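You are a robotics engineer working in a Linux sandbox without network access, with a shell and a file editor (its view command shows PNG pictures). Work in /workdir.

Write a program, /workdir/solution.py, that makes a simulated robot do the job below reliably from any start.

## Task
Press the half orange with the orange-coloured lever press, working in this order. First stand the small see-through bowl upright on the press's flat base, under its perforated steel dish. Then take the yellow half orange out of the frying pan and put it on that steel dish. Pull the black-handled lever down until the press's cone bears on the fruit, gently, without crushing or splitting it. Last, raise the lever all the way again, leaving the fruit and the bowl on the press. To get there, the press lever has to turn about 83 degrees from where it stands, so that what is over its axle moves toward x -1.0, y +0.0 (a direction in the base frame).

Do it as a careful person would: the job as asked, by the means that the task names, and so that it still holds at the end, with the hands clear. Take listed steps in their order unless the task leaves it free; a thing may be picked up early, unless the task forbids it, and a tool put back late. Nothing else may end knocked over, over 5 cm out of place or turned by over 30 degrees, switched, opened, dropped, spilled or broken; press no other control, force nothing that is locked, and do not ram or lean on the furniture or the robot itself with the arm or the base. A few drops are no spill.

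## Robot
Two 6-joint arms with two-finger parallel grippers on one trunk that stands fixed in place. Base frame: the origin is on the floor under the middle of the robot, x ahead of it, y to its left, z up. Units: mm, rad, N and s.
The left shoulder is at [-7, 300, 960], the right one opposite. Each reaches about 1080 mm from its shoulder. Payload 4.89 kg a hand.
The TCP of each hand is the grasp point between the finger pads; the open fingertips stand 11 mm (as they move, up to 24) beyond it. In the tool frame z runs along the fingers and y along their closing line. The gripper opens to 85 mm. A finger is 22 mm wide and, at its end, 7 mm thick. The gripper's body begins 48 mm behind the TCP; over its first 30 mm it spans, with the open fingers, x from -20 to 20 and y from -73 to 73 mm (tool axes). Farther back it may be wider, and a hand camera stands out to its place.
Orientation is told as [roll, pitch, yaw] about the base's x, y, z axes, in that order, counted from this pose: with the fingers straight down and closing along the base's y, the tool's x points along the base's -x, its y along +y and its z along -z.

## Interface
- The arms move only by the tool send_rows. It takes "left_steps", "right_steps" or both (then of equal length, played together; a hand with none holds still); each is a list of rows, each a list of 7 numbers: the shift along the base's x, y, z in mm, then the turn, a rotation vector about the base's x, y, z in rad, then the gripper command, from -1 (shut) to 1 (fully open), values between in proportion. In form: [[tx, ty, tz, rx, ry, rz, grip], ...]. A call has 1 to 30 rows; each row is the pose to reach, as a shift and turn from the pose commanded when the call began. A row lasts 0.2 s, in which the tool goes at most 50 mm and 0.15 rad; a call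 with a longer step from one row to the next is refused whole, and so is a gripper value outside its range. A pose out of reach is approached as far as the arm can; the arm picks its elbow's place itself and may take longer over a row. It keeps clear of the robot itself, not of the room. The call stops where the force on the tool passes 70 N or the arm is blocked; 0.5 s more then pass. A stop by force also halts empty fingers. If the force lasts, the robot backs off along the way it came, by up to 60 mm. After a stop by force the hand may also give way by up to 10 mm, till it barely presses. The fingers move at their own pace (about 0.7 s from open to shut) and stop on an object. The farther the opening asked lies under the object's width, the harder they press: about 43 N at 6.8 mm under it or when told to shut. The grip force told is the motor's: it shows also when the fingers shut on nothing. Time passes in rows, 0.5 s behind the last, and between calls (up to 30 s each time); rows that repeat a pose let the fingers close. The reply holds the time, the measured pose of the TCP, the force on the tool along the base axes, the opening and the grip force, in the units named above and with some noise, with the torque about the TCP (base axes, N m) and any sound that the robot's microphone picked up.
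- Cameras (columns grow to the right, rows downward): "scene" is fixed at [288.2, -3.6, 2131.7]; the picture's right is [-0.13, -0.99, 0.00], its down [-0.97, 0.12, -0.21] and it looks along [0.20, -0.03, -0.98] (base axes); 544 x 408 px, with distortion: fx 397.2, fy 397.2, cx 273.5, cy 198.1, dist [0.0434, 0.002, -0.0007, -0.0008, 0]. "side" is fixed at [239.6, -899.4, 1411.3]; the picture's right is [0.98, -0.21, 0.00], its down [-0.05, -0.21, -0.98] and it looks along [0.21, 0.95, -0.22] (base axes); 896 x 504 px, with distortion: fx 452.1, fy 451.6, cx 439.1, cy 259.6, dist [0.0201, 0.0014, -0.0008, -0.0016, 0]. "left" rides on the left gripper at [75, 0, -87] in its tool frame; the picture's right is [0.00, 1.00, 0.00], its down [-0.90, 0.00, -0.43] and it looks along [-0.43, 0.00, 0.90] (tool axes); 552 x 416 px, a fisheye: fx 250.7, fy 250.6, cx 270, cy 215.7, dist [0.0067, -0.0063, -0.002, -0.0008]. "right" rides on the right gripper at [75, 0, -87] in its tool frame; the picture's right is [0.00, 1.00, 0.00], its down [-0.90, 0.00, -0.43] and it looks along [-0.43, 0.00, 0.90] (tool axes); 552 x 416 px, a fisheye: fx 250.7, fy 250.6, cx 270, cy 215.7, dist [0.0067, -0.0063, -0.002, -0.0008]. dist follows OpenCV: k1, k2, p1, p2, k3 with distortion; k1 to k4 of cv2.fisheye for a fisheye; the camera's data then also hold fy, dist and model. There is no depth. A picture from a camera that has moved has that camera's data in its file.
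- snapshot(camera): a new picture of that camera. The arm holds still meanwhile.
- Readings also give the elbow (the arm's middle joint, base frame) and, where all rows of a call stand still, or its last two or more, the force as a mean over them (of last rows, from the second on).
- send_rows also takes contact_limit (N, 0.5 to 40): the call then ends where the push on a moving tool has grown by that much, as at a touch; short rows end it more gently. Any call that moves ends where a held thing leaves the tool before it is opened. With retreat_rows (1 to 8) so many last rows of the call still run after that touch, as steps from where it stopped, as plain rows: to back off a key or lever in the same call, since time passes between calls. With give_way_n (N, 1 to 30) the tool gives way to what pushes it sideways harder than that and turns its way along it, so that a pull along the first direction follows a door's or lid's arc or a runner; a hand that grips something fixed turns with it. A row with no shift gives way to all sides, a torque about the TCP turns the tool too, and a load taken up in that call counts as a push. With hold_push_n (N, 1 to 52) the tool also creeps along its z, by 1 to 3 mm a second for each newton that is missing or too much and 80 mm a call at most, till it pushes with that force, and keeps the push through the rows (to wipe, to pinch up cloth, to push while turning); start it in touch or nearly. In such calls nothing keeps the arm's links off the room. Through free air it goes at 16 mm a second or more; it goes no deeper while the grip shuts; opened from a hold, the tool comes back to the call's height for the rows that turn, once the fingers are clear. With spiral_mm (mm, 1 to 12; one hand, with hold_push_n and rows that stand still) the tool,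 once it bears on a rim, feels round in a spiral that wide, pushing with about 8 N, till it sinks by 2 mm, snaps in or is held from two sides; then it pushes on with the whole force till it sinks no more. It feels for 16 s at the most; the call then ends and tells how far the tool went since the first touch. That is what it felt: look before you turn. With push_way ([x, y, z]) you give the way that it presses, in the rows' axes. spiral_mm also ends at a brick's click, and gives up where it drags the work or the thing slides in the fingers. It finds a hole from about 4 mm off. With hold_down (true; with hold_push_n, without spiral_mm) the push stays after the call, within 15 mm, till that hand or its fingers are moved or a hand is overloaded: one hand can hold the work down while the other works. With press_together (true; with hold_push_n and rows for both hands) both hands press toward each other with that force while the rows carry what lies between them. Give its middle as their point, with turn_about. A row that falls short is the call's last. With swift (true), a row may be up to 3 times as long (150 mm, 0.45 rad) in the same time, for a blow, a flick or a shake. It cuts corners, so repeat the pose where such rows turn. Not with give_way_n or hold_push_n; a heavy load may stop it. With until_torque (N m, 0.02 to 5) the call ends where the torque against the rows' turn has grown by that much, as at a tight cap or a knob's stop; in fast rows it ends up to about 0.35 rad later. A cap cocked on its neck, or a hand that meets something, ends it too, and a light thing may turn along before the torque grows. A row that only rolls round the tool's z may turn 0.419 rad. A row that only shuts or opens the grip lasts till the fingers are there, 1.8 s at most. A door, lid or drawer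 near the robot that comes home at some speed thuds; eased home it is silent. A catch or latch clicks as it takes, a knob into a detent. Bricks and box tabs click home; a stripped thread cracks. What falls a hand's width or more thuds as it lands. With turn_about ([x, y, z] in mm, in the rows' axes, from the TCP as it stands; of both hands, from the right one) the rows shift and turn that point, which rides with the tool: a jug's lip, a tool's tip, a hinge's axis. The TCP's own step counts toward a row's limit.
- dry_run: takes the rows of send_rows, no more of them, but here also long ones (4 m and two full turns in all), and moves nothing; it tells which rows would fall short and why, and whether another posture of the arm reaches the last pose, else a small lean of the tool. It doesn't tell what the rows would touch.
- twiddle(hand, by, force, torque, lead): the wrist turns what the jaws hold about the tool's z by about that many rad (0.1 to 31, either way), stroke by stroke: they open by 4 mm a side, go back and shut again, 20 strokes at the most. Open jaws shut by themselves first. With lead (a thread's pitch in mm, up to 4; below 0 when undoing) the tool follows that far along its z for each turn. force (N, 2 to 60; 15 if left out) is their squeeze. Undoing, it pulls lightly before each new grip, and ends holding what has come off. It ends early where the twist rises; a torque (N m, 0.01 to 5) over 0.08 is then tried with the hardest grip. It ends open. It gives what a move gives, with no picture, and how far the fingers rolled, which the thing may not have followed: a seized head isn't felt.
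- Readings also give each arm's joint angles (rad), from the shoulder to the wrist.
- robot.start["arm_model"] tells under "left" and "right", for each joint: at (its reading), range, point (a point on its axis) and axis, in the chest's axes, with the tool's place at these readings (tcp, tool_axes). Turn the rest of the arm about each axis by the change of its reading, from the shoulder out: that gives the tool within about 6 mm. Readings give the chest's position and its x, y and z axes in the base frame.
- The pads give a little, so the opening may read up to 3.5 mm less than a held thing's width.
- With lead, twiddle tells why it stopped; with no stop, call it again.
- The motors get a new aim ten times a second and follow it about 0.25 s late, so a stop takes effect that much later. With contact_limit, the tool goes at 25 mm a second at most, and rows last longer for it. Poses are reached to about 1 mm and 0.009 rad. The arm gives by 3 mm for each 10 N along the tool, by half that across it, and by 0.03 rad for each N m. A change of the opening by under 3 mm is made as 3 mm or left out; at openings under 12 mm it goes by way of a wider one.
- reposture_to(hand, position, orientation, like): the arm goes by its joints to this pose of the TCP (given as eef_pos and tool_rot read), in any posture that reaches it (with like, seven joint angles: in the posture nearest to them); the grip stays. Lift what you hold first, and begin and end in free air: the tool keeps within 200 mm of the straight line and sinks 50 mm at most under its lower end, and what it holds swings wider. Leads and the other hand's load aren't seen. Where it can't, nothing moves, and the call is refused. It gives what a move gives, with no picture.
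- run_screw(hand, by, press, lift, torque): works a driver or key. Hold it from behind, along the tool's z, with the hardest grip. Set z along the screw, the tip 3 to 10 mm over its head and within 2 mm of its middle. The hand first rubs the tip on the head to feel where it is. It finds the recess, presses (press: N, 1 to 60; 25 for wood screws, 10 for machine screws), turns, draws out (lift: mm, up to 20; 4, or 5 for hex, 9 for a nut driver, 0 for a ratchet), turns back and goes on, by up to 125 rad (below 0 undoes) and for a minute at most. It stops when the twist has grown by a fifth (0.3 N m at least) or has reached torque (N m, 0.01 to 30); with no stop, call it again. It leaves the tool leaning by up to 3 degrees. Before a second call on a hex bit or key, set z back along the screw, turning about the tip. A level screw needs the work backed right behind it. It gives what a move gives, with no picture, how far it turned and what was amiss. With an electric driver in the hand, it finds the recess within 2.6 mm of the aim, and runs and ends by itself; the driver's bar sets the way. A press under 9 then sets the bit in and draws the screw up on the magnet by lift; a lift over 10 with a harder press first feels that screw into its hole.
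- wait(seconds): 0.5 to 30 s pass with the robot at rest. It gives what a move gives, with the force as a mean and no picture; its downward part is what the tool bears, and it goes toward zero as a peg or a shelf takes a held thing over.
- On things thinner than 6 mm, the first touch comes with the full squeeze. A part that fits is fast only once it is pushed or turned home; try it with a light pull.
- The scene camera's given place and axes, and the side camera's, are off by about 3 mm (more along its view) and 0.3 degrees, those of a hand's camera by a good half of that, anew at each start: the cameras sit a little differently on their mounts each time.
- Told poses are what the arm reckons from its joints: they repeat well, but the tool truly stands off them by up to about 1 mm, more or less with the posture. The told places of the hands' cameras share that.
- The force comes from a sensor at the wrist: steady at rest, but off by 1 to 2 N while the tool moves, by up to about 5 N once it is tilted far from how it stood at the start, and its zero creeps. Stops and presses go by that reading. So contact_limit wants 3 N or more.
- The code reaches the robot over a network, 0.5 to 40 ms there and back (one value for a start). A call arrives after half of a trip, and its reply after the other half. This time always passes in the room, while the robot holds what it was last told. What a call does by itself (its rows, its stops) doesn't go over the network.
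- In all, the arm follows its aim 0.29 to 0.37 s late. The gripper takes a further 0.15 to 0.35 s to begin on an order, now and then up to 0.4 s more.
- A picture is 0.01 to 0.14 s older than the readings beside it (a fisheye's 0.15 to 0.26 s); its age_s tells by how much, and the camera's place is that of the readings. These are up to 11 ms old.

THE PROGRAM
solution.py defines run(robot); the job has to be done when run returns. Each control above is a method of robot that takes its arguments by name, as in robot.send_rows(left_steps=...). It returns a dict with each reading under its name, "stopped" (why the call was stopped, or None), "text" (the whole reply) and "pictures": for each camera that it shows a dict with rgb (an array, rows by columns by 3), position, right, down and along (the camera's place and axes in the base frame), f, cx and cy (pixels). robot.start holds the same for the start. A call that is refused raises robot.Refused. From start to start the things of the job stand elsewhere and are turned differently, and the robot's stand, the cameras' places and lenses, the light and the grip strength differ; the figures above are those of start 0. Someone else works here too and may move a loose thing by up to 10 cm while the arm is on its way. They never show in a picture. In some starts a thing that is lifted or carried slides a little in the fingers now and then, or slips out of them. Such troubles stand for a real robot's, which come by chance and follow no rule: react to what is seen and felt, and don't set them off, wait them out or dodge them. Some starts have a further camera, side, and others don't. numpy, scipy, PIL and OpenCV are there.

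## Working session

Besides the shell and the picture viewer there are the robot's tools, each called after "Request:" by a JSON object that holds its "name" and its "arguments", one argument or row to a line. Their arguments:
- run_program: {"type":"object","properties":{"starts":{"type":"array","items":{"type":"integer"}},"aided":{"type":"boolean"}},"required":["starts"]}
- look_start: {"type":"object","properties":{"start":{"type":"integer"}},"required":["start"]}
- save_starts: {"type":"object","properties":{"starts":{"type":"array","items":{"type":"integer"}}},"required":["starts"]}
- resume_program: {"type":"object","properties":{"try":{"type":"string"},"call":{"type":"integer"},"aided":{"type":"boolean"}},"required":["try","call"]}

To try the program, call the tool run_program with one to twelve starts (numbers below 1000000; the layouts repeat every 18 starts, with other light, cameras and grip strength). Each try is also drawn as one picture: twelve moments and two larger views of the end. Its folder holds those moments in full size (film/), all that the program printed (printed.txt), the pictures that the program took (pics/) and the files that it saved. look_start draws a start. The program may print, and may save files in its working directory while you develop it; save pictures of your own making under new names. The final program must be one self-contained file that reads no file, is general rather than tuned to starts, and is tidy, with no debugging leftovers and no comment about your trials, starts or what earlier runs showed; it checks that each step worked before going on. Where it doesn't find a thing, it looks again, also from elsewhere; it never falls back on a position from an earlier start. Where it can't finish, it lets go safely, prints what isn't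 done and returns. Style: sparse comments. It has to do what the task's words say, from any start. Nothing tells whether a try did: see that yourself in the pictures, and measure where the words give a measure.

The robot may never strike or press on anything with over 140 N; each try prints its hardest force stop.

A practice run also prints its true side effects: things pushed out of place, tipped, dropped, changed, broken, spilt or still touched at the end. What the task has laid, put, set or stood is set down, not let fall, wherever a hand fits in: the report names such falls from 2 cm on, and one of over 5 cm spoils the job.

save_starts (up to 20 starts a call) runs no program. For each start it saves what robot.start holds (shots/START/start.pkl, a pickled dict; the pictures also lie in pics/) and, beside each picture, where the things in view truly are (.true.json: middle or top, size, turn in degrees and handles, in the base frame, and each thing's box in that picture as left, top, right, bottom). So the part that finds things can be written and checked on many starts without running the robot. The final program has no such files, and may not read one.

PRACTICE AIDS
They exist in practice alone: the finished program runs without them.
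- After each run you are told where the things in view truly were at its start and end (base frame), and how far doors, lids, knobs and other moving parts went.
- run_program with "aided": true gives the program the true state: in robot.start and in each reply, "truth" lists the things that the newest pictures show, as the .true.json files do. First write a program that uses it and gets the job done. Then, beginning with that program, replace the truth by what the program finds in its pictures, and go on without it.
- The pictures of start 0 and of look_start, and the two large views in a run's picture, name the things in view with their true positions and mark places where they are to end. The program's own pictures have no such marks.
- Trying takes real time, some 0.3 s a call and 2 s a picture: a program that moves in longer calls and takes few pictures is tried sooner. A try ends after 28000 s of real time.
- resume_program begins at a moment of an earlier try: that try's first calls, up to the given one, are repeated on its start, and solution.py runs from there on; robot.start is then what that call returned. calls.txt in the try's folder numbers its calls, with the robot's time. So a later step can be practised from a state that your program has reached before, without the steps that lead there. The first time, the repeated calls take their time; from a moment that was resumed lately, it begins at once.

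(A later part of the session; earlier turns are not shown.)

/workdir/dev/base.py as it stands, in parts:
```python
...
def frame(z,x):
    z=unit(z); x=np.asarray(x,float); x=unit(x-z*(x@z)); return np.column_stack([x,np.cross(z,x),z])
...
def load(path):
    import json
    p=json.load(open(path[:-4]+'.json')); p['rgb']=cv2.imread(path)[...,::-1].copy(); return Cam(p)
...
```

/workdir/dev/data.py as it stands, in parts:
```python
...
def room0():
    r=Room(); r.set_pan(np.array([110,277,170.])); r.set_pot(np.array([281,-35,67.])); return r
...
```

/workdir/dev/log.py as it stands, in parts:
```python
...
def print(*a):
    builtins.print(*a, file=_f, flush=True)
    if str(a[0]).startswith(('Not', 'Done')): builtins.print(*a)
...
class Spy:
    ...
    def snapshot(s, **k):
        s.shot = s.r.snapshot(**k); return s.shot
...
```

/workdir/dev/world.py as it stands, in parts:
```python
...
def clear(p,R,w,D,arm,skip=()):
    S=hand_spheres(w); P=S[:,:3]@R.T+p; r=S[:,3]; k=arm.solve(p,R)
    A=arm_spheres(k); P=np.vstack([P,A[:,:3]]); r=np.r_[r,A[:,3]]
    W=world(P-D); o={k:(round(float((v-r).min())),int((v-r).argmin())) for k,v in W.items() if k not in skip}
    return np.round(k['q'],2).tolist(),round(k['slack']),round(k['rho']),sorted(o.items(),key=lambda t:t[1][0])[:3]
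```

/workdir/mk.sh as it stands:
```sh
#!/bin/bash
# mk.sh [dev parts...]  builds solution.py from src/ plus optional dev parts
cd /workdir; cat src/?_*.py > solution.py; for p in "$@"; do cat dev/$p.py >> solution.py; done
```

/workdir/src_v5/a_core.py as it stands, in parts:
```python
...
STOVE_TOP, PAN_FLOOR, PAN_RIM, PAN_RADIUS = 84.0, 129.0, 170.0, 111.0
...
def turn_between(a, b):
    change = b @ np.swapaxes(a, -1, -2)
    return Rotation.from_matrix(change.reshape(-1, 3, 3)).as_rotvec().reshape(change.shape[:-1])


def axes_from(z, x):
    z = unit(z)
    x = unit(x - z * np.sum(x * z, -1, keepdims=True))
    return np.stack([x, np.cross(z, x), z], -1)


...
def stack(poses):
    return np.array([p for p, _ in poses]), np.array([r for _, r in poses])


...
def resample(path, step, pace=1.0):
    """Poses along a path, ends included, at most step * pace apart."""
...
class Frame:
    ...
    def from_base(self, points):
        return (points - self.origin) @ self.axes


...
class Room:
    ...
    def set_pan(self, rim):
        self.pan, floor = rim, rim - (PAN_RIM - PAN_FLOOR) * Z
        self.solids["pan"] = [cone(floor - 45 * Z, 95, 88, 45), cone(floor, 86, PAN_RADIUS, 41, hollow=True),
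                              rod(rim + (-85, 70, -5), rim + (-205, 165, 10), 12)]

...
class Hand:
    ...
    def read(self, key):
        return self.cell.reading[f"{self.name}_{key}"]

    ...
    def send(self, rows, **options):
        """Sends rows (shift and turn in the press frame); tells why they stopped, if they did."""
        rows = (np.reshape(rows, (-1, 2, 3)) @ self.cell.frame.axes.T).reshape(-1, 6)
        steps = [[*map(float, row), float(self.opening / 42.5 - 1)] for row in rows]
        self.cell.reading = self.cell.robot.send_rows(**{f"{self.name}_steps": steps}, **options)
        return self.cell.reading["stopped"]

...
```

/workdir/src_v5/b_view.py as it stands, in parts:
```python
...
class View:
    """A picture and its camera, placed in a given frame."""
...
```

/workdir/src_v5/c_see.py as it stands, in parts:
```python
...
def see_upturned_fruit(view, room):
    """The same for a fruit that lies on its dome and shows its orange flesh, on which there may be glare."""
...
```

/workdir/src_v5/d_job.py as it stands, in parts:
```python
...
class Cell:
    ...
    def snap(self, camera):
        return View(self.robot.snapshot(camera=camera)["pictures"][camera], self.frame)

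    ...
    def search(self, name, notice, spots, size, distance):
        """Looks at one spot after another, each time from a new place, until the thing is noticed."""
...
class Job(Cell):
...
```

```bash
cd /workdir; cat runs/072_*/printed.txt; python - <<'E'
from PIL import Image, ImageDraw
import glob,os
rows=[]
for s in (400,405,409):
    fs=sorted(glob.glob(f"runs/072_start{s}/pics/*_left.png"))[3:-2]
    print(s,[os.path.basename(f)[:3] for f in fs])
    rows+= [(s,f) for f in fs]
W,H=276,208; c=7
S=Image.new("RGB",(W*c,H*((len(rows)+c-1)//c)))
for i,(s,f) in enumerate(rows):
    im=Image.open(f).convert("RGB").resize((W,H),Image.LANCZOS); ImageDraw.Draw(im).text((3,3),f"{s} {os.path.basename(f)[:3]}",fill=(255,255,0)); S.paste(im,(W*(i%c),H*(i//c)))
S.save("/tmp/r.png")
E
```

```text
400 ['012', '029', '032', '036', '068', '072', '093']
405 ['013', '030', '033', '037', '067', '072', '075', '080', '084', '087', '090', '094', '098', '101', '104', '108', '112', '115', '132']
409 ['012', '029', '032', '036', '055', '059', '082', '090']
```

View /tmp/r.png

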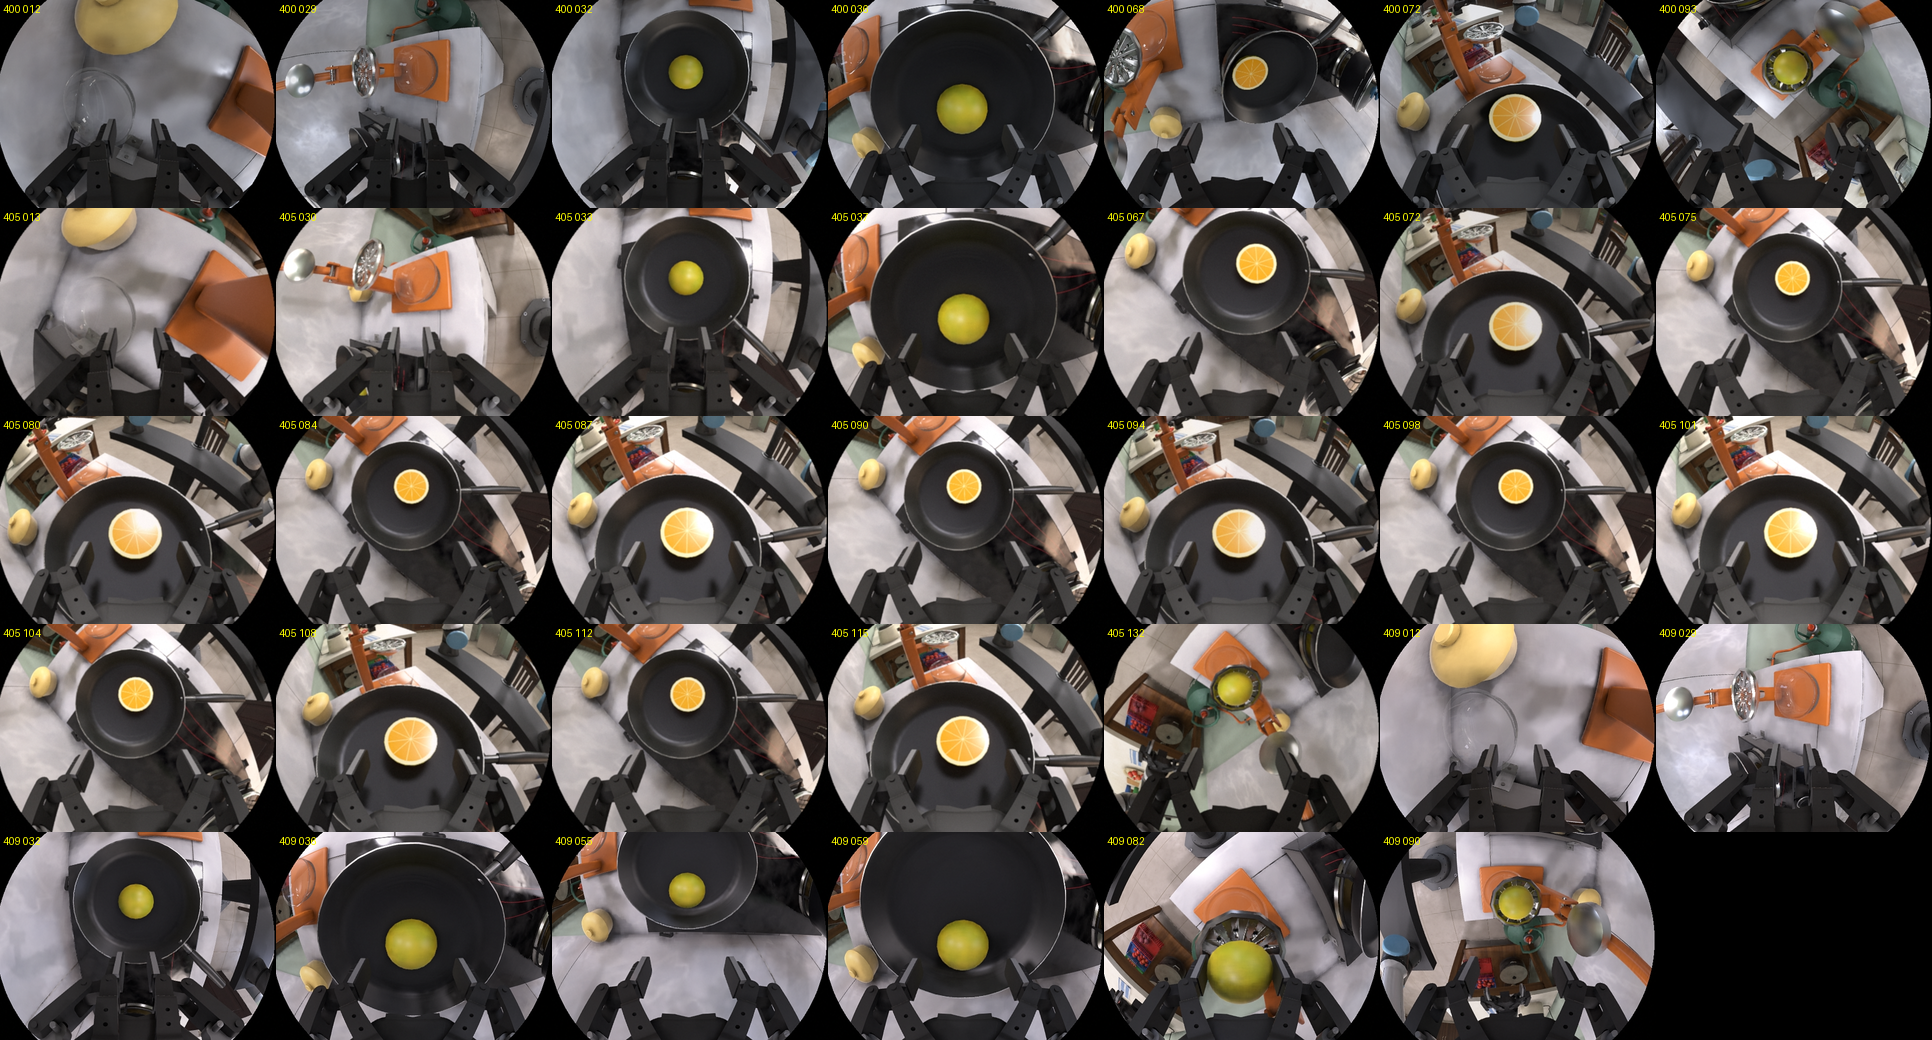

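View /workdir/runs/072_start405/film.png

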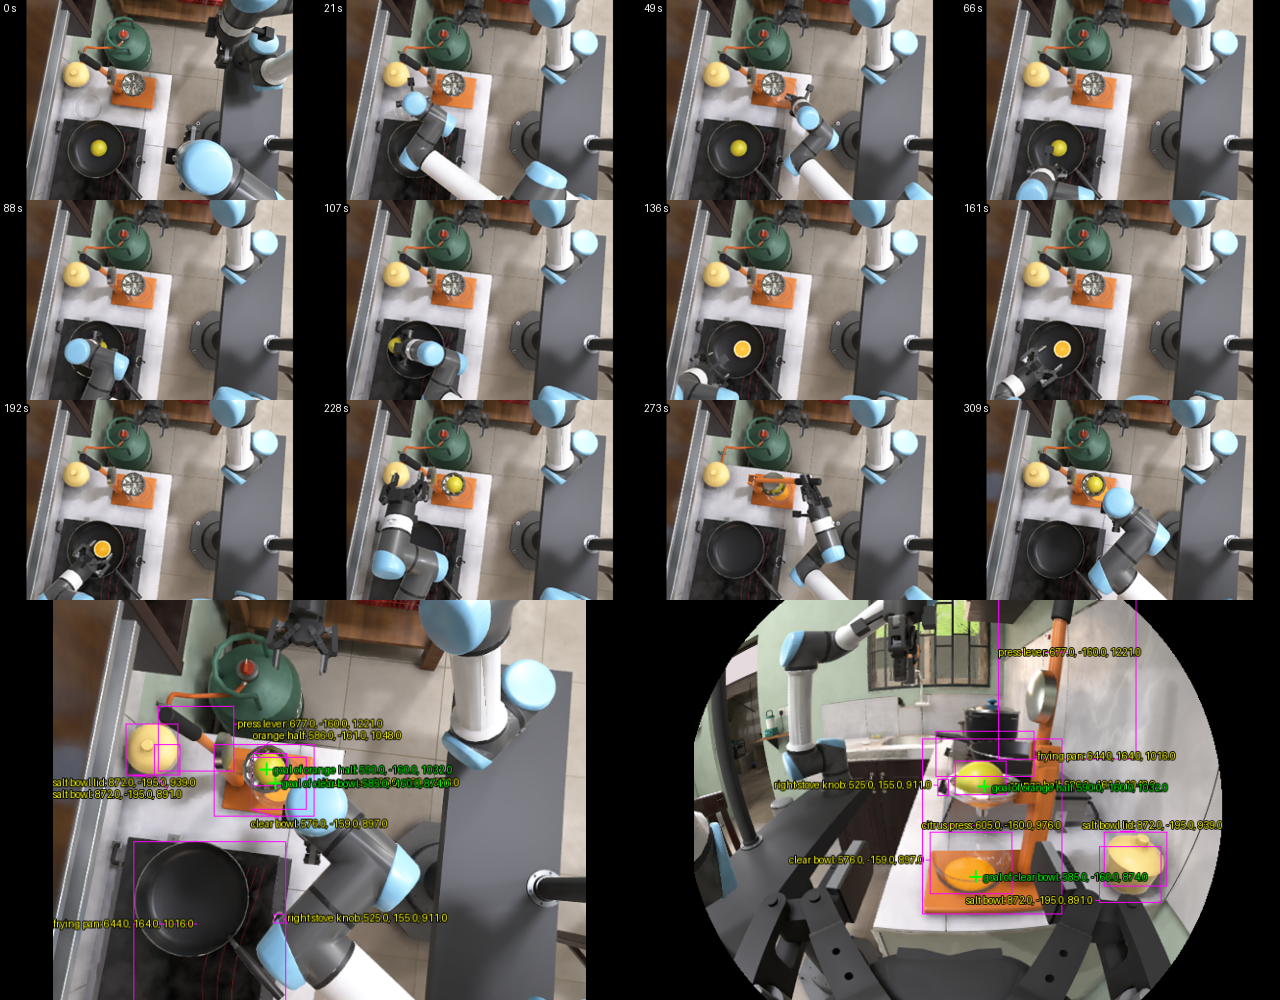

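```bash
cd /workdir && for s in 400 405; do awk '$2>84 && $2<135' runs/072_start$s/calls.txt | tr '\n' ';'; echo; done; cat > dev/t_up6.py <<'E'
exec(open('/workdir/dev/data.py').read())
room=room0(); f0=fit_outline; sh=[]; g0=fruit_guesses; gs=[]
def fit_outline(*a):
    r=f0(*a); sh.append(round(float(r[1]),2)); return r
def fruit_guesses(*a):
    r=list(g0(*a)); gs.append(len(r)); return r
for s,dish,names in ((405,(590,-160),'067 072 075 080 087 094 101 108 115'),(400,(490,-110),'068 072')):
  for n in names.split():
    f=f'/workdir/runs/072_start{s}/pics/{n}_left'; p=json.load(open(f+'.json')); p['rgb']=cv2.imread(f+'.png')[...,::-1].copy()
    sh.clear(); gs.clear(); v=View(p,Frame([*dish,860])); r=see_upturned_fruit(v,room); print(s,n,r and (r[0],r[1]*10),gs,sh[:10])
E
python dev/t_up6.py
```

```text
32 84.4 s send_rows;33 86.7 s send_rows;34 92.5 s send_rows;35 95.2 s send_rows;36 96.2 s send_rows;37 97.3 s send_rows;38 98.7 s send_rows;39 101.4 s send_rows;40 102.8 s send_rows;41 104.7 s send_rows;42 107.0 s send_rows;43 113.4 s send_rows;44 114.8 s send_rows;45 116.3 s send_rows;46 118.4 s send_rows;47 119.9 s send_rows;48 121.5 s send_rows;49 124.0 s send_rows;50 125.6 s send_rows;51 125.6 s snapshot;52 128.2 s send_rows;53 131.7 s send_rows;54 131.7 s snapshot;
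32 85.2 s send_rows;33 86.6 s send_rows;34 88.3 s send_rows;35 94.2 s send_rows;36 97.0 s send_rows;37 98.1 s send_rows;38 99.2 s send_rows;39 100.2 s send_rows;40 101.9 s send_rows;41 104.6 s send_rows;42 106.7 s send_rows;43 113.1 s send_rows;44 114.4 s send_rows;45 115.8 s send_rows;46 117.1 s send_rows;47 118.8 s send_rows;48 121.3 s send_rows;49 123.5 s send_rows;50 123.6 s snapshot;51 126.3 s send_rows;52 128.6 s send_rows;53 129.9 s send_rows;54 129.9 s snapshot;55 131.9 s send_rows;56 134.2 s send_rows;57 134.2 s snapshot;
405 067 (array([ 87.3, 274.6, 162. ]), array([ -0.,  -0., -10.])) [2, 2] [1.0, 1.0, 1.0, 1.0, 0.78, 1.0, 1.0, 1.0, 1.0, 0.78]
405 072 None [0, 2] [0.78, 0.72, 0.65, 0.72, 0.7, 0.78, 0.72, 0.65, 0.72, 0.7]
405 075 (array([ 87.2, 274.5, 162. ]), array([ -0.,  -0., -10.])) [2, 2] [1.0, 1.0, 1.0, 0.93, 1.0, 1.0, 1.0, 1.0, 0.93, 1.0]
405 080 None [0, 2] [0.78, 0.77, 0.78, 0.77, 0.77, 0.78, 0.77, 0.78, 0.77, 0.77]
405 087 None [0, 2] [0.75, 0.75, 0.73, 0.8, 0.78, 0.75, 0.75, 0.73, 0.8, 0.78]
405 094 None [0, 2] [0.77, 0.75, 0.67, 0.75, 0.68, 0.77, 0.75, 0.67, 0.75, 0.68]
405 101 None [0, 0] []
405 108 None [0, 2] [0.8, 0.8, 0.8, 0.8, 0.75, 0.8, 0.8, 0.8, 0.8, 0.75]
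405 115 (array([ 87.7, 274.5, 162. ]), array([ -0.,  -0., -10.])) [0, 2] [0.82, 0.8, 0.8, 0.77, 0.82, 0.82, 0.8, 0.8, 0.77, 0.82]
400 068 (array([ 82.3, 213.5, 162. ]), array([ -0.,  -0., -10.])) [2, 2] [0.98, 0.98, 0.98, 0.98, 0.98, 0.98, 0.98, 0.98, 0.98, 0.98]
400 072 (array([ 82.4, 213.1, 162. ]), array([ -0.,  -0., -10.])) [2, 2] [0.22, 0.22, 0.88, 0.88, 0.88, 0.88, 0.88, 0.88, 0.88, 0.88]
```

```bash
cd /workdir && cat > solution.py <<'E'
def run(robot):
    s = robot.start
    print("stopped:", s.get("stopped"))
    print({k: s[k] for k in ("left_eef_pos", "left_tool_rot", "left_contact_force", "left_width", "left_gripper_force") if k in s})
    r = robot.snapshot(camera="left")
    print([(t["name"], t.get("centre"), t.get("tilt")) for t in r.get("truth", []) if t["name"] in ("orange half",)])
E
```

```text
(no output)
```

Request:
{"name": "resume_program", "arguments": {
  "try": "072_start400",
  "call": 45,
  "aided": true
}}

```text
start 400: the program ran to its end; ended at 116 s after 1 calls; force stops 0; side effects: orange half tipped; orange half is still touched; picture: runs/073_start400/film.png
truly, at the start (base frame, mm): clear bowl middle [775.0, -1.0, 883.0], turned 1.0 degrees; press foot top [485.0, -110.0, 874.0], turned -90.0 degrees; orange half middle [600.0, 165.0, 1005.0], turned 0.0 degrees; press dish top [490.0, -110.0, 1032.0], turned -90.0 degrees; press lever middle [577.0, -110.0, 1221.0], turned to 95.0 degrees (shut 0.0, open 95.0); steel plate middle [650.0, -250.0, 1570.0], turned 0.0 degrees; yellow-rimmed sieve middle [650.0, -284.0, 1610.0], turned -90.0 degrees
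truly, at the end (base frame, mm): clear bowl middle [479.0, -109.0, 897.0], turned -36.0 degrees; press foot top [485.0, -110.0, 874.0], turned -90.0 degrees; orange half middle [608.0, 152.0, 1044.0], turned -1.0 degrees; press dish top [490.0, -110.0, 1032.0], turned -90.0 degrees; press lever middle [577.0, -110.0, 1221.0], turned to 95.0 degrees (shut 0.0, open 95.0); frying pan middle [545.0, 210.0, 1016.0], turned 141.0 degrees; right stove knob middle [425.0, 205.0, 911.0], turned to 0.0 degrees (shut 0.0, open 160.0); citrus press middle [505.0, -110.0, 976.0], turned -90.0 degrees; salt bowl lid middle [772.0, -145.0, 939.0], turned 0.0 degrees; salt bowl middle [772.0, -145.0, 891.0], turned 0.0 degrees; black pot middle [605.0, 592.0, 1044.0], turned 55.0 degrees; glass pot lid middle [605.0, 592.0, 1123.0], turned 0.0 degrees
truly, parts that move: press lever turns from 0 (shut) to 95 (open) degrees: 95 at the start, 95 to 95 on the way, 95 at the end; right stove knob turns from 0 (shut) to 160 (open) degrees: 0 at the start, 0 to 0 on the way, 0 at the end
stopped: None
{'left_eef_pos': [613.7, 151.8, 1043.9], 'left_tool_rot': [0.002, 0.0, -0.021], 'left_contact_force': [0.4, -1.0, -0.3], 'left_width': 65.3, 'left_gripper_force': 9.2}
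[('orange half', [608.0, 152.0, 1044.0], 45)]
```

Request:
{"name": "resume_program", "arguments": {
  "try": "072_start405",
  "call": 44,
  "aided": true
}}

```text
start 405: the program ran to its end; ended at 114 s after 1 calls; force stops 0; side effects: orange half is still touched; picture: runs/074_start405/film.png
truly, at the start (base frame, mm): clear bowl middle [798.0, -55.0, 883.0], turned 83.0 degrees; press foot top [585.0, -160.0, 874.0], turned -90.0 degrees; orange half middle [700.0, 115.0, 1005.0], turned 0.0 degrees; press dish top [590.0, -160.0, 1032.0], turned -90.0 degrees; press lever middle [677.0, -160.0, 1221.0], turned to 95.0 degrees (shut 0.0, open 95.0)
truly, at the end (base frame, mm): clear bowl middle [576.0, -159.0, 897.0], turned 31.0 degrees; press foot top [585.0, -160.0, 874.0], turned -90.0 degrees; orange half middle [719.0, 114.0, 1038.0], turned 0.0 degrees; press dish top [590.0, -160.0, 1032.0], turned -90.0 degrees; press lever middle [677.0, -160.0, 1221.0], turned to 95.0 degrees (shut 0.0, open 95.0); frying pan middle [644.0, 164.0, 1016.0], turned 141.0 degrees; right stove knob middle [525.0, 155.0, 911.0], turned to 0.0 degrees (shut 0.0, open 160.0); citrus press middle [605.0, -160.0, 976.0], turned -90.0 degrees; salt bowl lid middle [872.0, -195.0, 939.0], turned 0.0 degrees; salt bowl middle [872.0, -195.0, 891.0], turned 0.0 degrees; black pot middle [705.0, 542.0, 1044.0], turned 55.0 degrees; glass pot lid middle [705.0, 542.0, 1123.0], turned 0.0 degrees
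truly, parts that move: press lever turns from 0 (shut) to 95 (open) degrees: 95 at the start, 95 to 95 on the way, 95 at the end; right stove knob turns from 0 (shut) to 160 (open) degrees: 0 at the start, 0 to 0 on the way, 0 at the end
stopped: None
{'left_eef_pos': [718.4, 113.8, 1032.9], 'left_tool_rot': [-0.003, 0.003, 0.008], 'left_contact_force': [0.0, -0.2, -0.8], 'left_width': 65.1, 'left_gripper_force': 8.4}
[('orange half', [719.0, 114.0, 1038.0], 20)]
```

```bash
cd /workdir && cat > dev/held.py <<'E'
import glob,re
for d in sorted(glob.glob('runs/0[2-7]*_start*'),key=lambda s:(int(s.split('start')[1]),s)):
    try: L=open(d+'/log.txt').read().splitlines()
    except Exception: continue
    for i,l in enumerate(L):
        if 'HELD' in l:
            prev=[x for x in L[:i] if 'lift_fruit' in x or 'grip<pinch' in x][-3:]
            deep=[x for x in L[:i] if 'slide<deepen' in x][-1:]
            def wf(x):
                m=re.search(r'\[([^\]]*)\] w ([\d.]+) ([\d.]+)',x); return f"{m[2]}/{m[3]}"
            z=re.search(r'\[([^\]]*)\] w',deep[0])[1].split()[2] if deep else ''
            car=[x for x in L[:i] if 'carry_fruit' in x][-1:]
            print(d[5:].replace('start',''),l[6:].strip(),'z',z,*map(wf,prev+car))
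E
python dev/held.py | awk '{print}' | column -t | cut -c1-120
```

```text
bash: column: command not found
Traceback (most recent call last):
  File "/workdir/dev/held.py", line 13, in <module>
    print(d[5:].replace('start',''),l[6:].strip(),'z',z,*map(wf,prev+car))
    ~~~~~^^^^^^^^^^^^^^^^^^^^^^^^^^^^^^^^^^^^^^^^^^^^^^^^^^^^^^^^^^^^^^^^^
  File "/workdir/dev/held.py", line 10, in wf
    m=re.search(r'\[([^\]]*)\] w ([\d.]+) ([\d.]+)',x); return f"{m[2]}/{m[3]}"
                                                                  ~^^^
TypeError: 'NoneType' object is not subscriptable
```

```bash
cd /workdir && sed -i "s/return f\"{m\[2\]}\/{m\[3\]}\"/return m and f\"{m[2]}\/{m[3]}\"/; s/if 'carry_fruit' in x\]/if '<carry_fruit' in x]/" dev/held.py && python dev/held.py | sed 's/  */ /g' | cut -c1-110
```

```text
022_6 [-4.7 0.6 -3. ] 2 z 150.7 64.8/11.7 64.8/10.8 64.8/10.4 64.8/11.1
022_7 [-5.5 -0.3 -5.8] 1 z 154.4 65.2/8.8 65.2/8.4 65.2/8.7 65.2/8.3
022_12 [-5. 0.5 -4.3] 6 z 154.7 65.2/11.0 65.2/10.3 65.2/10.1 64.8/9.0
025_12 [-1.3 -0.8 -6.9] 16 z 150.8 65.2/10.5 64.8/10.8 64.8/11.2 64.8/10.7
022_21 [-6.2 0.5 -4.7] 1 z 157.3 65.1/10.6 65.1/10.3 65.1/9.7 65.1/9.8
022_22 [-5.8 -0.1 -5.2] 2 z 152.9 65.2/10.1 65.2/10.0 65.2/8.7 65.2/9.0
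022_23 [-4. 0.1 -4.8] 2 z 155.5 65.3/10.1 65.3/10.1 65.3/9.8 65.3/9.5
022_24 [-3.4 -0.9 -4.8] 7 z 154.5 65.2/10.5 65.2/10.3 65.2/9.7 65.2/9.6
022_25 [-5. 0.4 -6.3] 3 z 151.8 65.2/11.2 64.8/11.6 64.8/10.5 64.8/10.9
022_26 [-4.7 0. -6.3] 2 z 153.6 65.2/9.7 65.2/9.4 65.2/9.2 65.2/8.5
022_27 [-5.2 1.4 -3. ] 3 z 154.7 65.2/11.0 65.2/9.9 65.2/9.8 65.2/10.3
022_28 [-5.6 -1. -4.3] 1 z 153.5 64.8/11.5 64.8/10.9 64.8/11.0 64.8/11.2
022_29 [-3.6 1.7 -4.6] 5 z 154.6 64.8/10.4 64.8/10.7 64.8/10.7 64.8/10.0
025_29 [-7.8 -0.7 -6.4] 3 z 150.7 64.1/8.7 64.1/8.0 64.1/8.2 64.1/7.9
048_29 [ 3. 0. -0.7] 32 z 156.6 64.3/14.8 64.3/15.3 64.3/14.8 64.1/13.0
024_30 [-5.1 0.6 -0.7] 7 z 155.1 64.8/11.3 64.8/11.5 64.8/11.1 64.8/11.4
025_30 [ 4.8 0.5 -1.5] 38 z 149.9 65.3/10.3 64.8/11.2 64.8/10.6 64.8/10.8
024_31 [-7. 0.2 -6. ] 2 z 152.1 65.1/9.6 65.1/9.3 65.1/9.3 65.1/9.2
025_31 [-8.2 0.3 -9.2] 2 z 149.3 65.1/9.4 65.1/9.4 65.1/9.5 65.1/9.4
024_32 [-5.3 0.2 -6.4] 1 z 153.6 65.3/9.8 65.3/9.9 65.3/9.7 65.3/9.7
024_33 [-4.1 0.3 -6. ] 2 z 152.5 65.5/8.9 65.1/8.0 65.1/8.2 65.1/8.8
024_34 [-5.9 0.2 -8. ] 2 z 152.2 64.7/12.9 64.4/12.7 64.4/12.7 64.4/12.9
024_35 [-5. -1.5 -4.2] 5 z 153.8 64.8/12.6 64.8/12.5 64.8/11.8 64.8/11.7
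048_35 [-5.3 1. -4.1] 4 z 154.2 64.5/15.0 64.5/14.7 64.5/14.7 64.5/14.7
024_36 [ 3.5 -0.4 -0.6] 31 z 156.2 65.1/10.8 64.9/10.1 64.9/10.6 65.1/11.1
025_36 [-5.4 0.1 -4.4] 5 z 153.4 65.1/9.5 65.1/9.4 65.1/9.0 64.9/9.0
024_37 [-6.4 0.2 -6. ] 1 z 151.1 65.2/9.1 65.2/8.8 65.2/9.0 65.2/8.7
048_37 [-5.4 -0.5 -5.7] 3 z 151.1 65.2/8.7 65.2/8.9 65.2/9.5 65.2/9.1
024_38 [-6.9 0.1 -4.1] 1 z 149.9 65.1/9.4 65.1/9.7 65.1/9.1 65.1/9.4
024_39 [-4.6 -0.3 -2.2] 7 z 154.9 65.2/12.1 64.7/11.0 64.7/11.2 64.7/11.2
025_39 [-7.2 -0.1 -6.7] 4 z 150. 64.4/9.5 64.4/8.9 64.4/8.8 64.4/9.4
024_40 [-4.9 0.4 -5.6] 1 z 154.4 64.9/12.0 64.9/12.1 64.9/12.0 64.9/12.0
024_41 [-8.6 0.2 -5.2] 0 z 150.1 65.2/10.4 65.2/9.9 65.2/9.8 65.2/10.2
048_42 [-3.8 -2. -5.7] 7 z 155.6 65.3/8.6 65.3/8.3 65.3/8.5 64.7/7.8
048_43 [-5.4 -0.3 -4.7] 1 z 158.2 64.7/12.4 64.7/11.6 64.7/11.3 64.7/11.9
048_44 [-4.7 0.5 -6.4] 2 z 153.4 64.8/11.8 64.8/11.5 64.8/10.6 64.8/11.2
048_45 [-3.8 0.7 -3.1] 7 z 157.9 64.9/12.9 64.9/13.5 64.9/12.9 64.9/13.3
048_46 [-2.8 0.6 -5.5] 2 z 157.2 64.7/11.7 64.7/11.4 64.7/10.9 64.7/11.3
048_47 [-4.6 -0.5 -5.9] 2 z 152.1 65.2/10.9 65.2/10.1 65.2/10.4 65.2/10.2
048_48 [-6.4 0.4 -7.3] 2 z 150.4 64.8/11.7 64.8/12.0 64.8/11.3 64.8/12.3
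048_49 [-8. 0.4 -6.1] 4 z 147.3 64.3/15.2 64.3/14.3 64.3/14.9 64.3/14.8
059_64 [-4.4 0.2 -5.9] 2 z 157.7 65.2/10.2 64.8/10.5 64.8/9.7 64.8/9.9
059_65 [-5.6 -0.3 -5. ] 2 z 151.4 64.8/13.3 64.4/13.1 64.4/13.2 64.4/13.3
059_66 [-5.9 1.3 -8. ] 3 z 150.7 64.8/11.9 64.8/11.4 64.8/11.5 64.8/12.1
060_66 [-6.3 0.8 -6.6] 1 z 151.7 64.8/12.3 64.8/11.9 64.8/11.7 64.8/12.3
059_67 [-4.9 -0.3 -5.5] 2 z 154.6 65.3/9.5 65.3/9.6 65.3/9.3 65.3/9.3
027_107 [-7.3 -0.4 -5.9] 3 z 155.6 62.4/12.7 62.4/12.2 62.4/12.1 62.4/11.9
048_107 [-5.4 0.2 -5.2] 3 z 157.5 64.3/15.6 64.3/14.1 64.3/14.6 64.3/15.0
052_203 [-6.1 0. -6.5] 1 z 152.8 65.3/8.5 65.3/8.8 65.3/8.5 65.3/8.6
052_207 [ 6.9 0.3 -1.6] 35 z 155.6 65.1/9.9 65.1/10.4 65.1/9.7 65.1/10.3
052_209 [-2.1 -0.6 -3.4] 6 z 159.4 65.3/8.5 64.7/8.0 64.7/7.7 64.7/8.0
064_302 [-4.2 0.5 -6.5] 3 z 153.3 65.1/10.2 64.9/10.8 64.9/10.5 64.9/10.0
064_309 [-5. 1.2 -4.1] 9 z 155.3 65.4/9.1 65.4/9.2 65.4/9.1 65.4/8.8
```

```bash
cd /workdir && cat > dev/e14.py <<'E'


# ---- resume overlay: the lift, cut after K rows
def setup(robot, dish, layout):
    first = pickle.load(open(f'/workdir/shots/{layout}/start.pkl', 'rb'))
    for k in ('arm_model', 'chest position'):
        robot.start.setdefault(k, first[k])
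    job = Job(robot)
    job.frame = Frame((*dish, 860.0), 0.0)
    job.room.set_pan(np.array([110.0, 275.0, PAN_RIM]))
    job.hand.opening = 61.5
    return job
def state(h, t):
    h.cell.snap('left'); T = _T(h.cell.robot.shot); o = T.get('orange half'); p, r = h.pose
    builtins.print(t, f"{h.cell.reading['clock']:.1f}s", 'hand', p, round(np.degrees(np.arccos(-r[2, 2]))), 'fruit', o and ((h.cell.frame.from_base(np.array(o['centre'])) - p) @ r, o['tilt']), h.read('width'), h.read('gripper_force'), h.force, 'pan', T['frying pan']['centre'], T['frying pan']['tilt'])
def run(robot):
    job = setup(robot, (490.0, -110.0), 4); h = job.hand
    K = int(open('/workdir/dev/K').read().split()[0]); rest = open('/workdir/dev/K').read().split()[1:]
    open('/workdir/dev/K', 'w').write(' '.join(rest))
    p, r = h.pose
    inward = -r[:, 2] * (1, 1, 0)
    level = p + 20 * Z + 90 * inward, axes_from(-Z, r[:, 0])
    P, R = resample(stack([(p, r), (p + 6 * Z + 16 * inward, r), level]), 5)
    if K: builtins.print(h.send(np.hstack([P[1:K + 1] - P[0], turn_between(R[0], R[1:K + 1])]), contact_limit=6))
    state(h, f'K{K}')
    robot.wait(seconds=3); state(h, 'wait')
E
./mk.sh log e14; echo "30 0 8 16 23" > dev/K
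```

```text
(no output)
```

Request:
{"name": "resume_program", "arguments": {
  "try": "072_start400",
  "call": 42,
  "aided": true
}}

```text
start 400: the program ran to its end; ended at 117 s after 4 calls; force stops 0; side effects: orange half tipped; orange half is still touched; picture: runs/075_start400/film.png
truly, at the start (base frame, mm): clear bowl middle [775.0, -1.0, 883.0], turned 1.0 degrees; press foot top [485.0, -110.0, 874.0], turned -90.0 degrees; orange half middle [600.0, 165.0, 1005.0], turned 0.0 degrees; press dish top [490.0, -110.0, 1032.0], turned -90.0 degrees; press lever middle [577.0, -110.0, 1221.0], turned to 95.0 degrees (shut 0.0, open 95.0); steel plate middle [650.0, -250.0, 1570.0], turned 0.0 degrees; yellow-rimmed sieve middle [650.0, -284.0, 1610.0], turned -90.0 degrees
truly, at the end (base frame, mm): clear bowl middle [479.0, -109.0, 897.0], turned -36.0 degrees; press foot top [485.0, -110.0, 874.0], turned -90.0 degrees; orange half middle [616.0, 159.0, 1034.0], turned -1.0 degrees; press dish top [490.0, -110.0, 1032.0], turned -90.0 degrees; press lever middle [577.0, -110.0, 1221.0], turned to 95.0 degrees (shut 0.0, open 95.0); frying pan middle [545.0, 210.0, 1016.0], turned 141.0 degrees; right stove knob middle [425.0, 205.0, 911.0], turned to 0.0 degrees (shut 0.0, open 160.0); citrus press middle [505.0, -110.0, 976.0], turned -90.0 degrees; salt bowl lid middle [772.0, -145.0, 939.0], turned 0.0 degrees; salt bowl middle [772.0, -145.0, 891.0], turned 0.0 degrees; black pot middle [605.0, 592.0, 1044.0], turned 55.0 degrees; glass pot lid middle [605.0, 592.0, 1123.0], turned 0.0 degrees
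truly, parts that move: press lever turns from 0 (shut) to 95 (open) degrees: 95 at the start, 95 to 95 on the way, 95 at the end; right stove knob turns from 0 (shut) to 160 (open) degrees: 0 at the start, 0 to 0 on the way, 0 at the end
None
K30 113.6s hand [131.7 269.2 173.4] 1 fruit (array([ 5.7, -0.2, -0.7]), 44) 65.5 8.3 [ 0.5 -0.2 -1.1] pan [545.0, 210.0, 1016.0] 0
wait 113.6s hand [131.7 269.2 173.4] 1 fruit (array([ 5.7, -0.2, -0.7]), 44) 65.5 8.3 [ 0.5 -0.2 -1.1] pan [545.0, 210.0, 1016.0] 0
```

Request:
{"name": "resume_program", "arguments": {
  "try": "072_start400",
  "call": 42,
  "aided": true
}}

```text
start 400: the program ran to its end; ended at 111 s after 3 calls; force stops 0; side effects: orange half tipped; orange half is still touched; picture: runs/076_start400/film.png
truly, at the start (base frame, mm): clear bowl middle [775.0, -1.0, 883.0], turned 1.0 degrees; press foot top [485.0, -110.0, 874.0], turned -90.0 degrees; orange half middle [600.0, 165.0, 1005.0], turned 0.0 degrees; press dish top [490.0, -110.0, 1032.0], turned -90.0 degrees; press lever middle [577.0, -110.0, 1221.0], turned to 95.0 degrees (shut 0.0, open 95.0); steel plate middle [650.0, -250.0, 1570.0], turned 0.0 degrees; yellow-rimmed sieve middle [650.0, -284.0, 1610.0], turned -90.0 degrees
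truly, at the end (base frame, mm): clear bowl middle [479.0, -109.0, 897.0], turned -36.0 degrees; press foot top [485.0, -110.0, 874.0], turned -90.0 degrees; orange half middle [678.0, 159.0, 1023.0], turned 0.0 degrees; press dish top [490.0, -110.0, 1032.0], turned -90.0 degrees; press lever middle [577.0, -110.0, 1221.0], turned to 95.0 degrees (shut 0.0, open 95.0); frying pan middle [545.0, 210.0, 1016.0], turned 141.0 degrees; citrus press middle [505.0, -110.0, 976.0], turned -90.0 degrees; right stove knob middle [425.0, 205.0, 911.0], turned to 0.0 degrees (shut 0.0, open 160.0); salt bowl lid middle [772.0, -145.0, 939.0], turned 0.0 degrees; salt bowl middle [772.0, -145.0, 891.0], turned 0.0 degrees; black pot middle [605.0, 592.0, 1044.0], turned 55.0 degrees; glass pot lid middle [605.0, 592.0, 1123.0], turned 0.0 degrees
truly, parts that move: press lever turns from 0 (shut) to 95 (open) degrees: 95 at the start, 95 to 95 on the way, 95 at the end; right stove knob turns from 0 (shut) to 160 (open) degrees: 0 at the start, 0 to 0 on the way, 0 at the end
K0 107.0s hand [185.3 269.1 154.3] 38 fruit (array([-7.5, -0.1, -5.2]), 38) 65.3 9.2 [ 0.3 -0.4  0.1] pan [545.0, 210.0, 1016.0] 0
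wait 107.0s hand [185.3 269.1 154.3] 38 fruit (array([-7.5, -0.1, -5.2]), 38) 65.3 9.2 [ 0.3 -0.4  0.1] pan [545.0, 210.0, 1016.0] 0
```

Request:
{"name": "resume_program", "arguments": {
  "try": "072_start400",
  "call": 42,
  "aided": true
}}

```text
start 400: the program ran to its end; ended at 113 s after 4 calls; force stops 0; side effects: orange half is still touched; picture: runs/077_start400/film.png
truly, at the start (base frame, mm): clear bowl middle [775.0, -1.0, 883.0], turned 1.0 degrees; press foot top [485.0, -110.0, 874.0], turned -90.0 degrees; orange half middle [600.0, 165.0, 1005.0], turned 0.0 degrees; press dish top [490.0, -110.0, 1032.0], turned -90.0 degrees; press lever middle [577.0, -110.0, 1221.0], turned to 95.0 degrees (shut 0.0, open 95.0); steel plate middle [650.0, -250.0, 1570.0], turned 0.0 degrees; yellow-rimmed sieve middle [650.0, -284.0, 1610.0], turned -90.0 degrees
truly, at the end (base frame, mm): clear bowl middle [479.0, -109.0, 897.0], turned -36.0 degrees; press foot top [485.0, -110.0, 874.0], turned -90.0 degrees; orange half middle [660.0, 160.0, 1031.0], turned 0.0 degrees; press dish top [490.0, -110.0, 1032.0], turned -90.0 degrees; press lever middle [577.0, -110.0, 1221.0], turned to 95.0 degrees (shut 0.0, open 95.0); frying pan middle [545.0, 210.0, 1016.0], turned 141.0 degrees; right stove knob middle [425.0, 205.0, 911.0], turned to 0.0 degrees (shut 0.0, open 160.0); citrus press middle [505.0, -110.0, 976.0], turned -90.0 degrees; salt bowl lid middle [772.0, -145.0, 939.0], turned 0.0 degrees; salt bowl middle [772.0, -145.0, 891.0], turned 0.0 degrees; black pot middle [605.0, 592.0, 1044.0], turned 55.0 degrees; glass pot lid middle [605.0, 592.0, 1123.0], turned 0.0 degrees
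truly, parts that move: press lever turns from 0 (shut) to 95 (open) degrees: 95 at the start, 95 to 95 on the way, 95 at the end; right stove knob turns from 0 (shut) to 160 (open) degrees: 0 at the start, 0 to 0 on the way, 0 at the end
None
K8 109.2s hand [166.8 269.5 162.9] 30 fruit (array([-6.9,  0.5, -5.4]), 30) 65.5 7.9 [ 0.4 -1.2 -1. ] pan [545.0, 210.0, 1016.0] 0
wait 109.2s hand [166.8 269.5 162.9] 30 fruit (array([-6.9,  0.5, -5.4]), 30) 65.5 7.9 [ 0.4 -1.2 -1. ] pan [545.0, 210.0, 1016.0] 0
```

Request:
{"name": "resume_program", "arguments": {
  "try": "072_start400",
  "call": 42,
  "aided": true
}}

```text
start 400: the program ran to its end; ended at 114 s after 4 calls; force stops 0; side effects: orange half is still touched; picture: runs/078_start400/film.png
truly, at the start (base frame, mm): clear bowl middle [775.0, -1.0, 883.0], turned 1.0 degrees; press foot top [485.0, -110.0, 874.0], turned -90.0 degrees; orange half middle [600.0, 165.0, 1005.0], turned 0.0 degrees; press dish top [490.0, -110.0, 1032.0], turned -90.0 degrees; press lever middle [577.0, -110.0, 1221.0], turned to 95.0 degrees (shut 0.0, open 95.0); steel plate middle [650.0, -250.0, 1570.0], turned 0.0 degrees; yellow-rimmed sieve middle [650.0, -284.0, 1610.0], turned -90.0 degrees
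truly, at the end (base frame, mm): clear bowl middle [479.0, -109.0, 897.0], turned -36.0 degrees; press foot top [485.0, -110.0, 874.0], turned -90.0 degrees; orange half middle [649.0, 160.0, 1034.0], turned 0.0 degrees; press dish top [490.0, -110.0, 1032.0], turned -90.0 degrees; press lever middle [577.0, -110.0, 1221.0], turned to 95.0 degrees (shut 0.0, open 95.0); frying pan middle [545.0, 210.0, 1016.0], turned 141.0 degrees; right stove knob middle [425.0, 205.0, 911.0], turned to 0.0 degrees (shut 0.0, open 160.0); citrus press middle [505.0, -110.0, 976.0], turned -90.0 degrees; salt bowl lid middle [772.0, -145.0, 939.0], turned 0.0 degrees; salt bowl middle [772.0, -145.0, 891.0], turned 0.0 degrees; black pot middle [605.0, 592.0, 1044.0], turned 55.0 degrees; glass pot lid middle [605.0, 592.0, 1123.0], turned 0.0 degrees
truly, parts that move: press lever turns from 0 (shut) to 95 (open) degrees: 95 at the start, 95 to 95 on the way, 95 at the end; right stove knob turns from 0 (shut) to 160 (open) degrees: 0 at the start, 0 to 0 on the way, 0 at the end
None
K16 110.8s hand [154.  269.6 166.7] 20 fruit (array([-7.2,  0.4, -5.2]), 19) 65.5 7.9 [ 1.  -1.  -1.1] pan [545.0, 210.0, 1016.0] 0
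wait 110.8s hand [154.  269.6 166.7] 20 fruit (array([-7.2,  0.4, -5.2]), 19) 65.5 7.9 [ 1.  -1.  -1.1] pan [545.0, 210.0, 1016.0] 0
```

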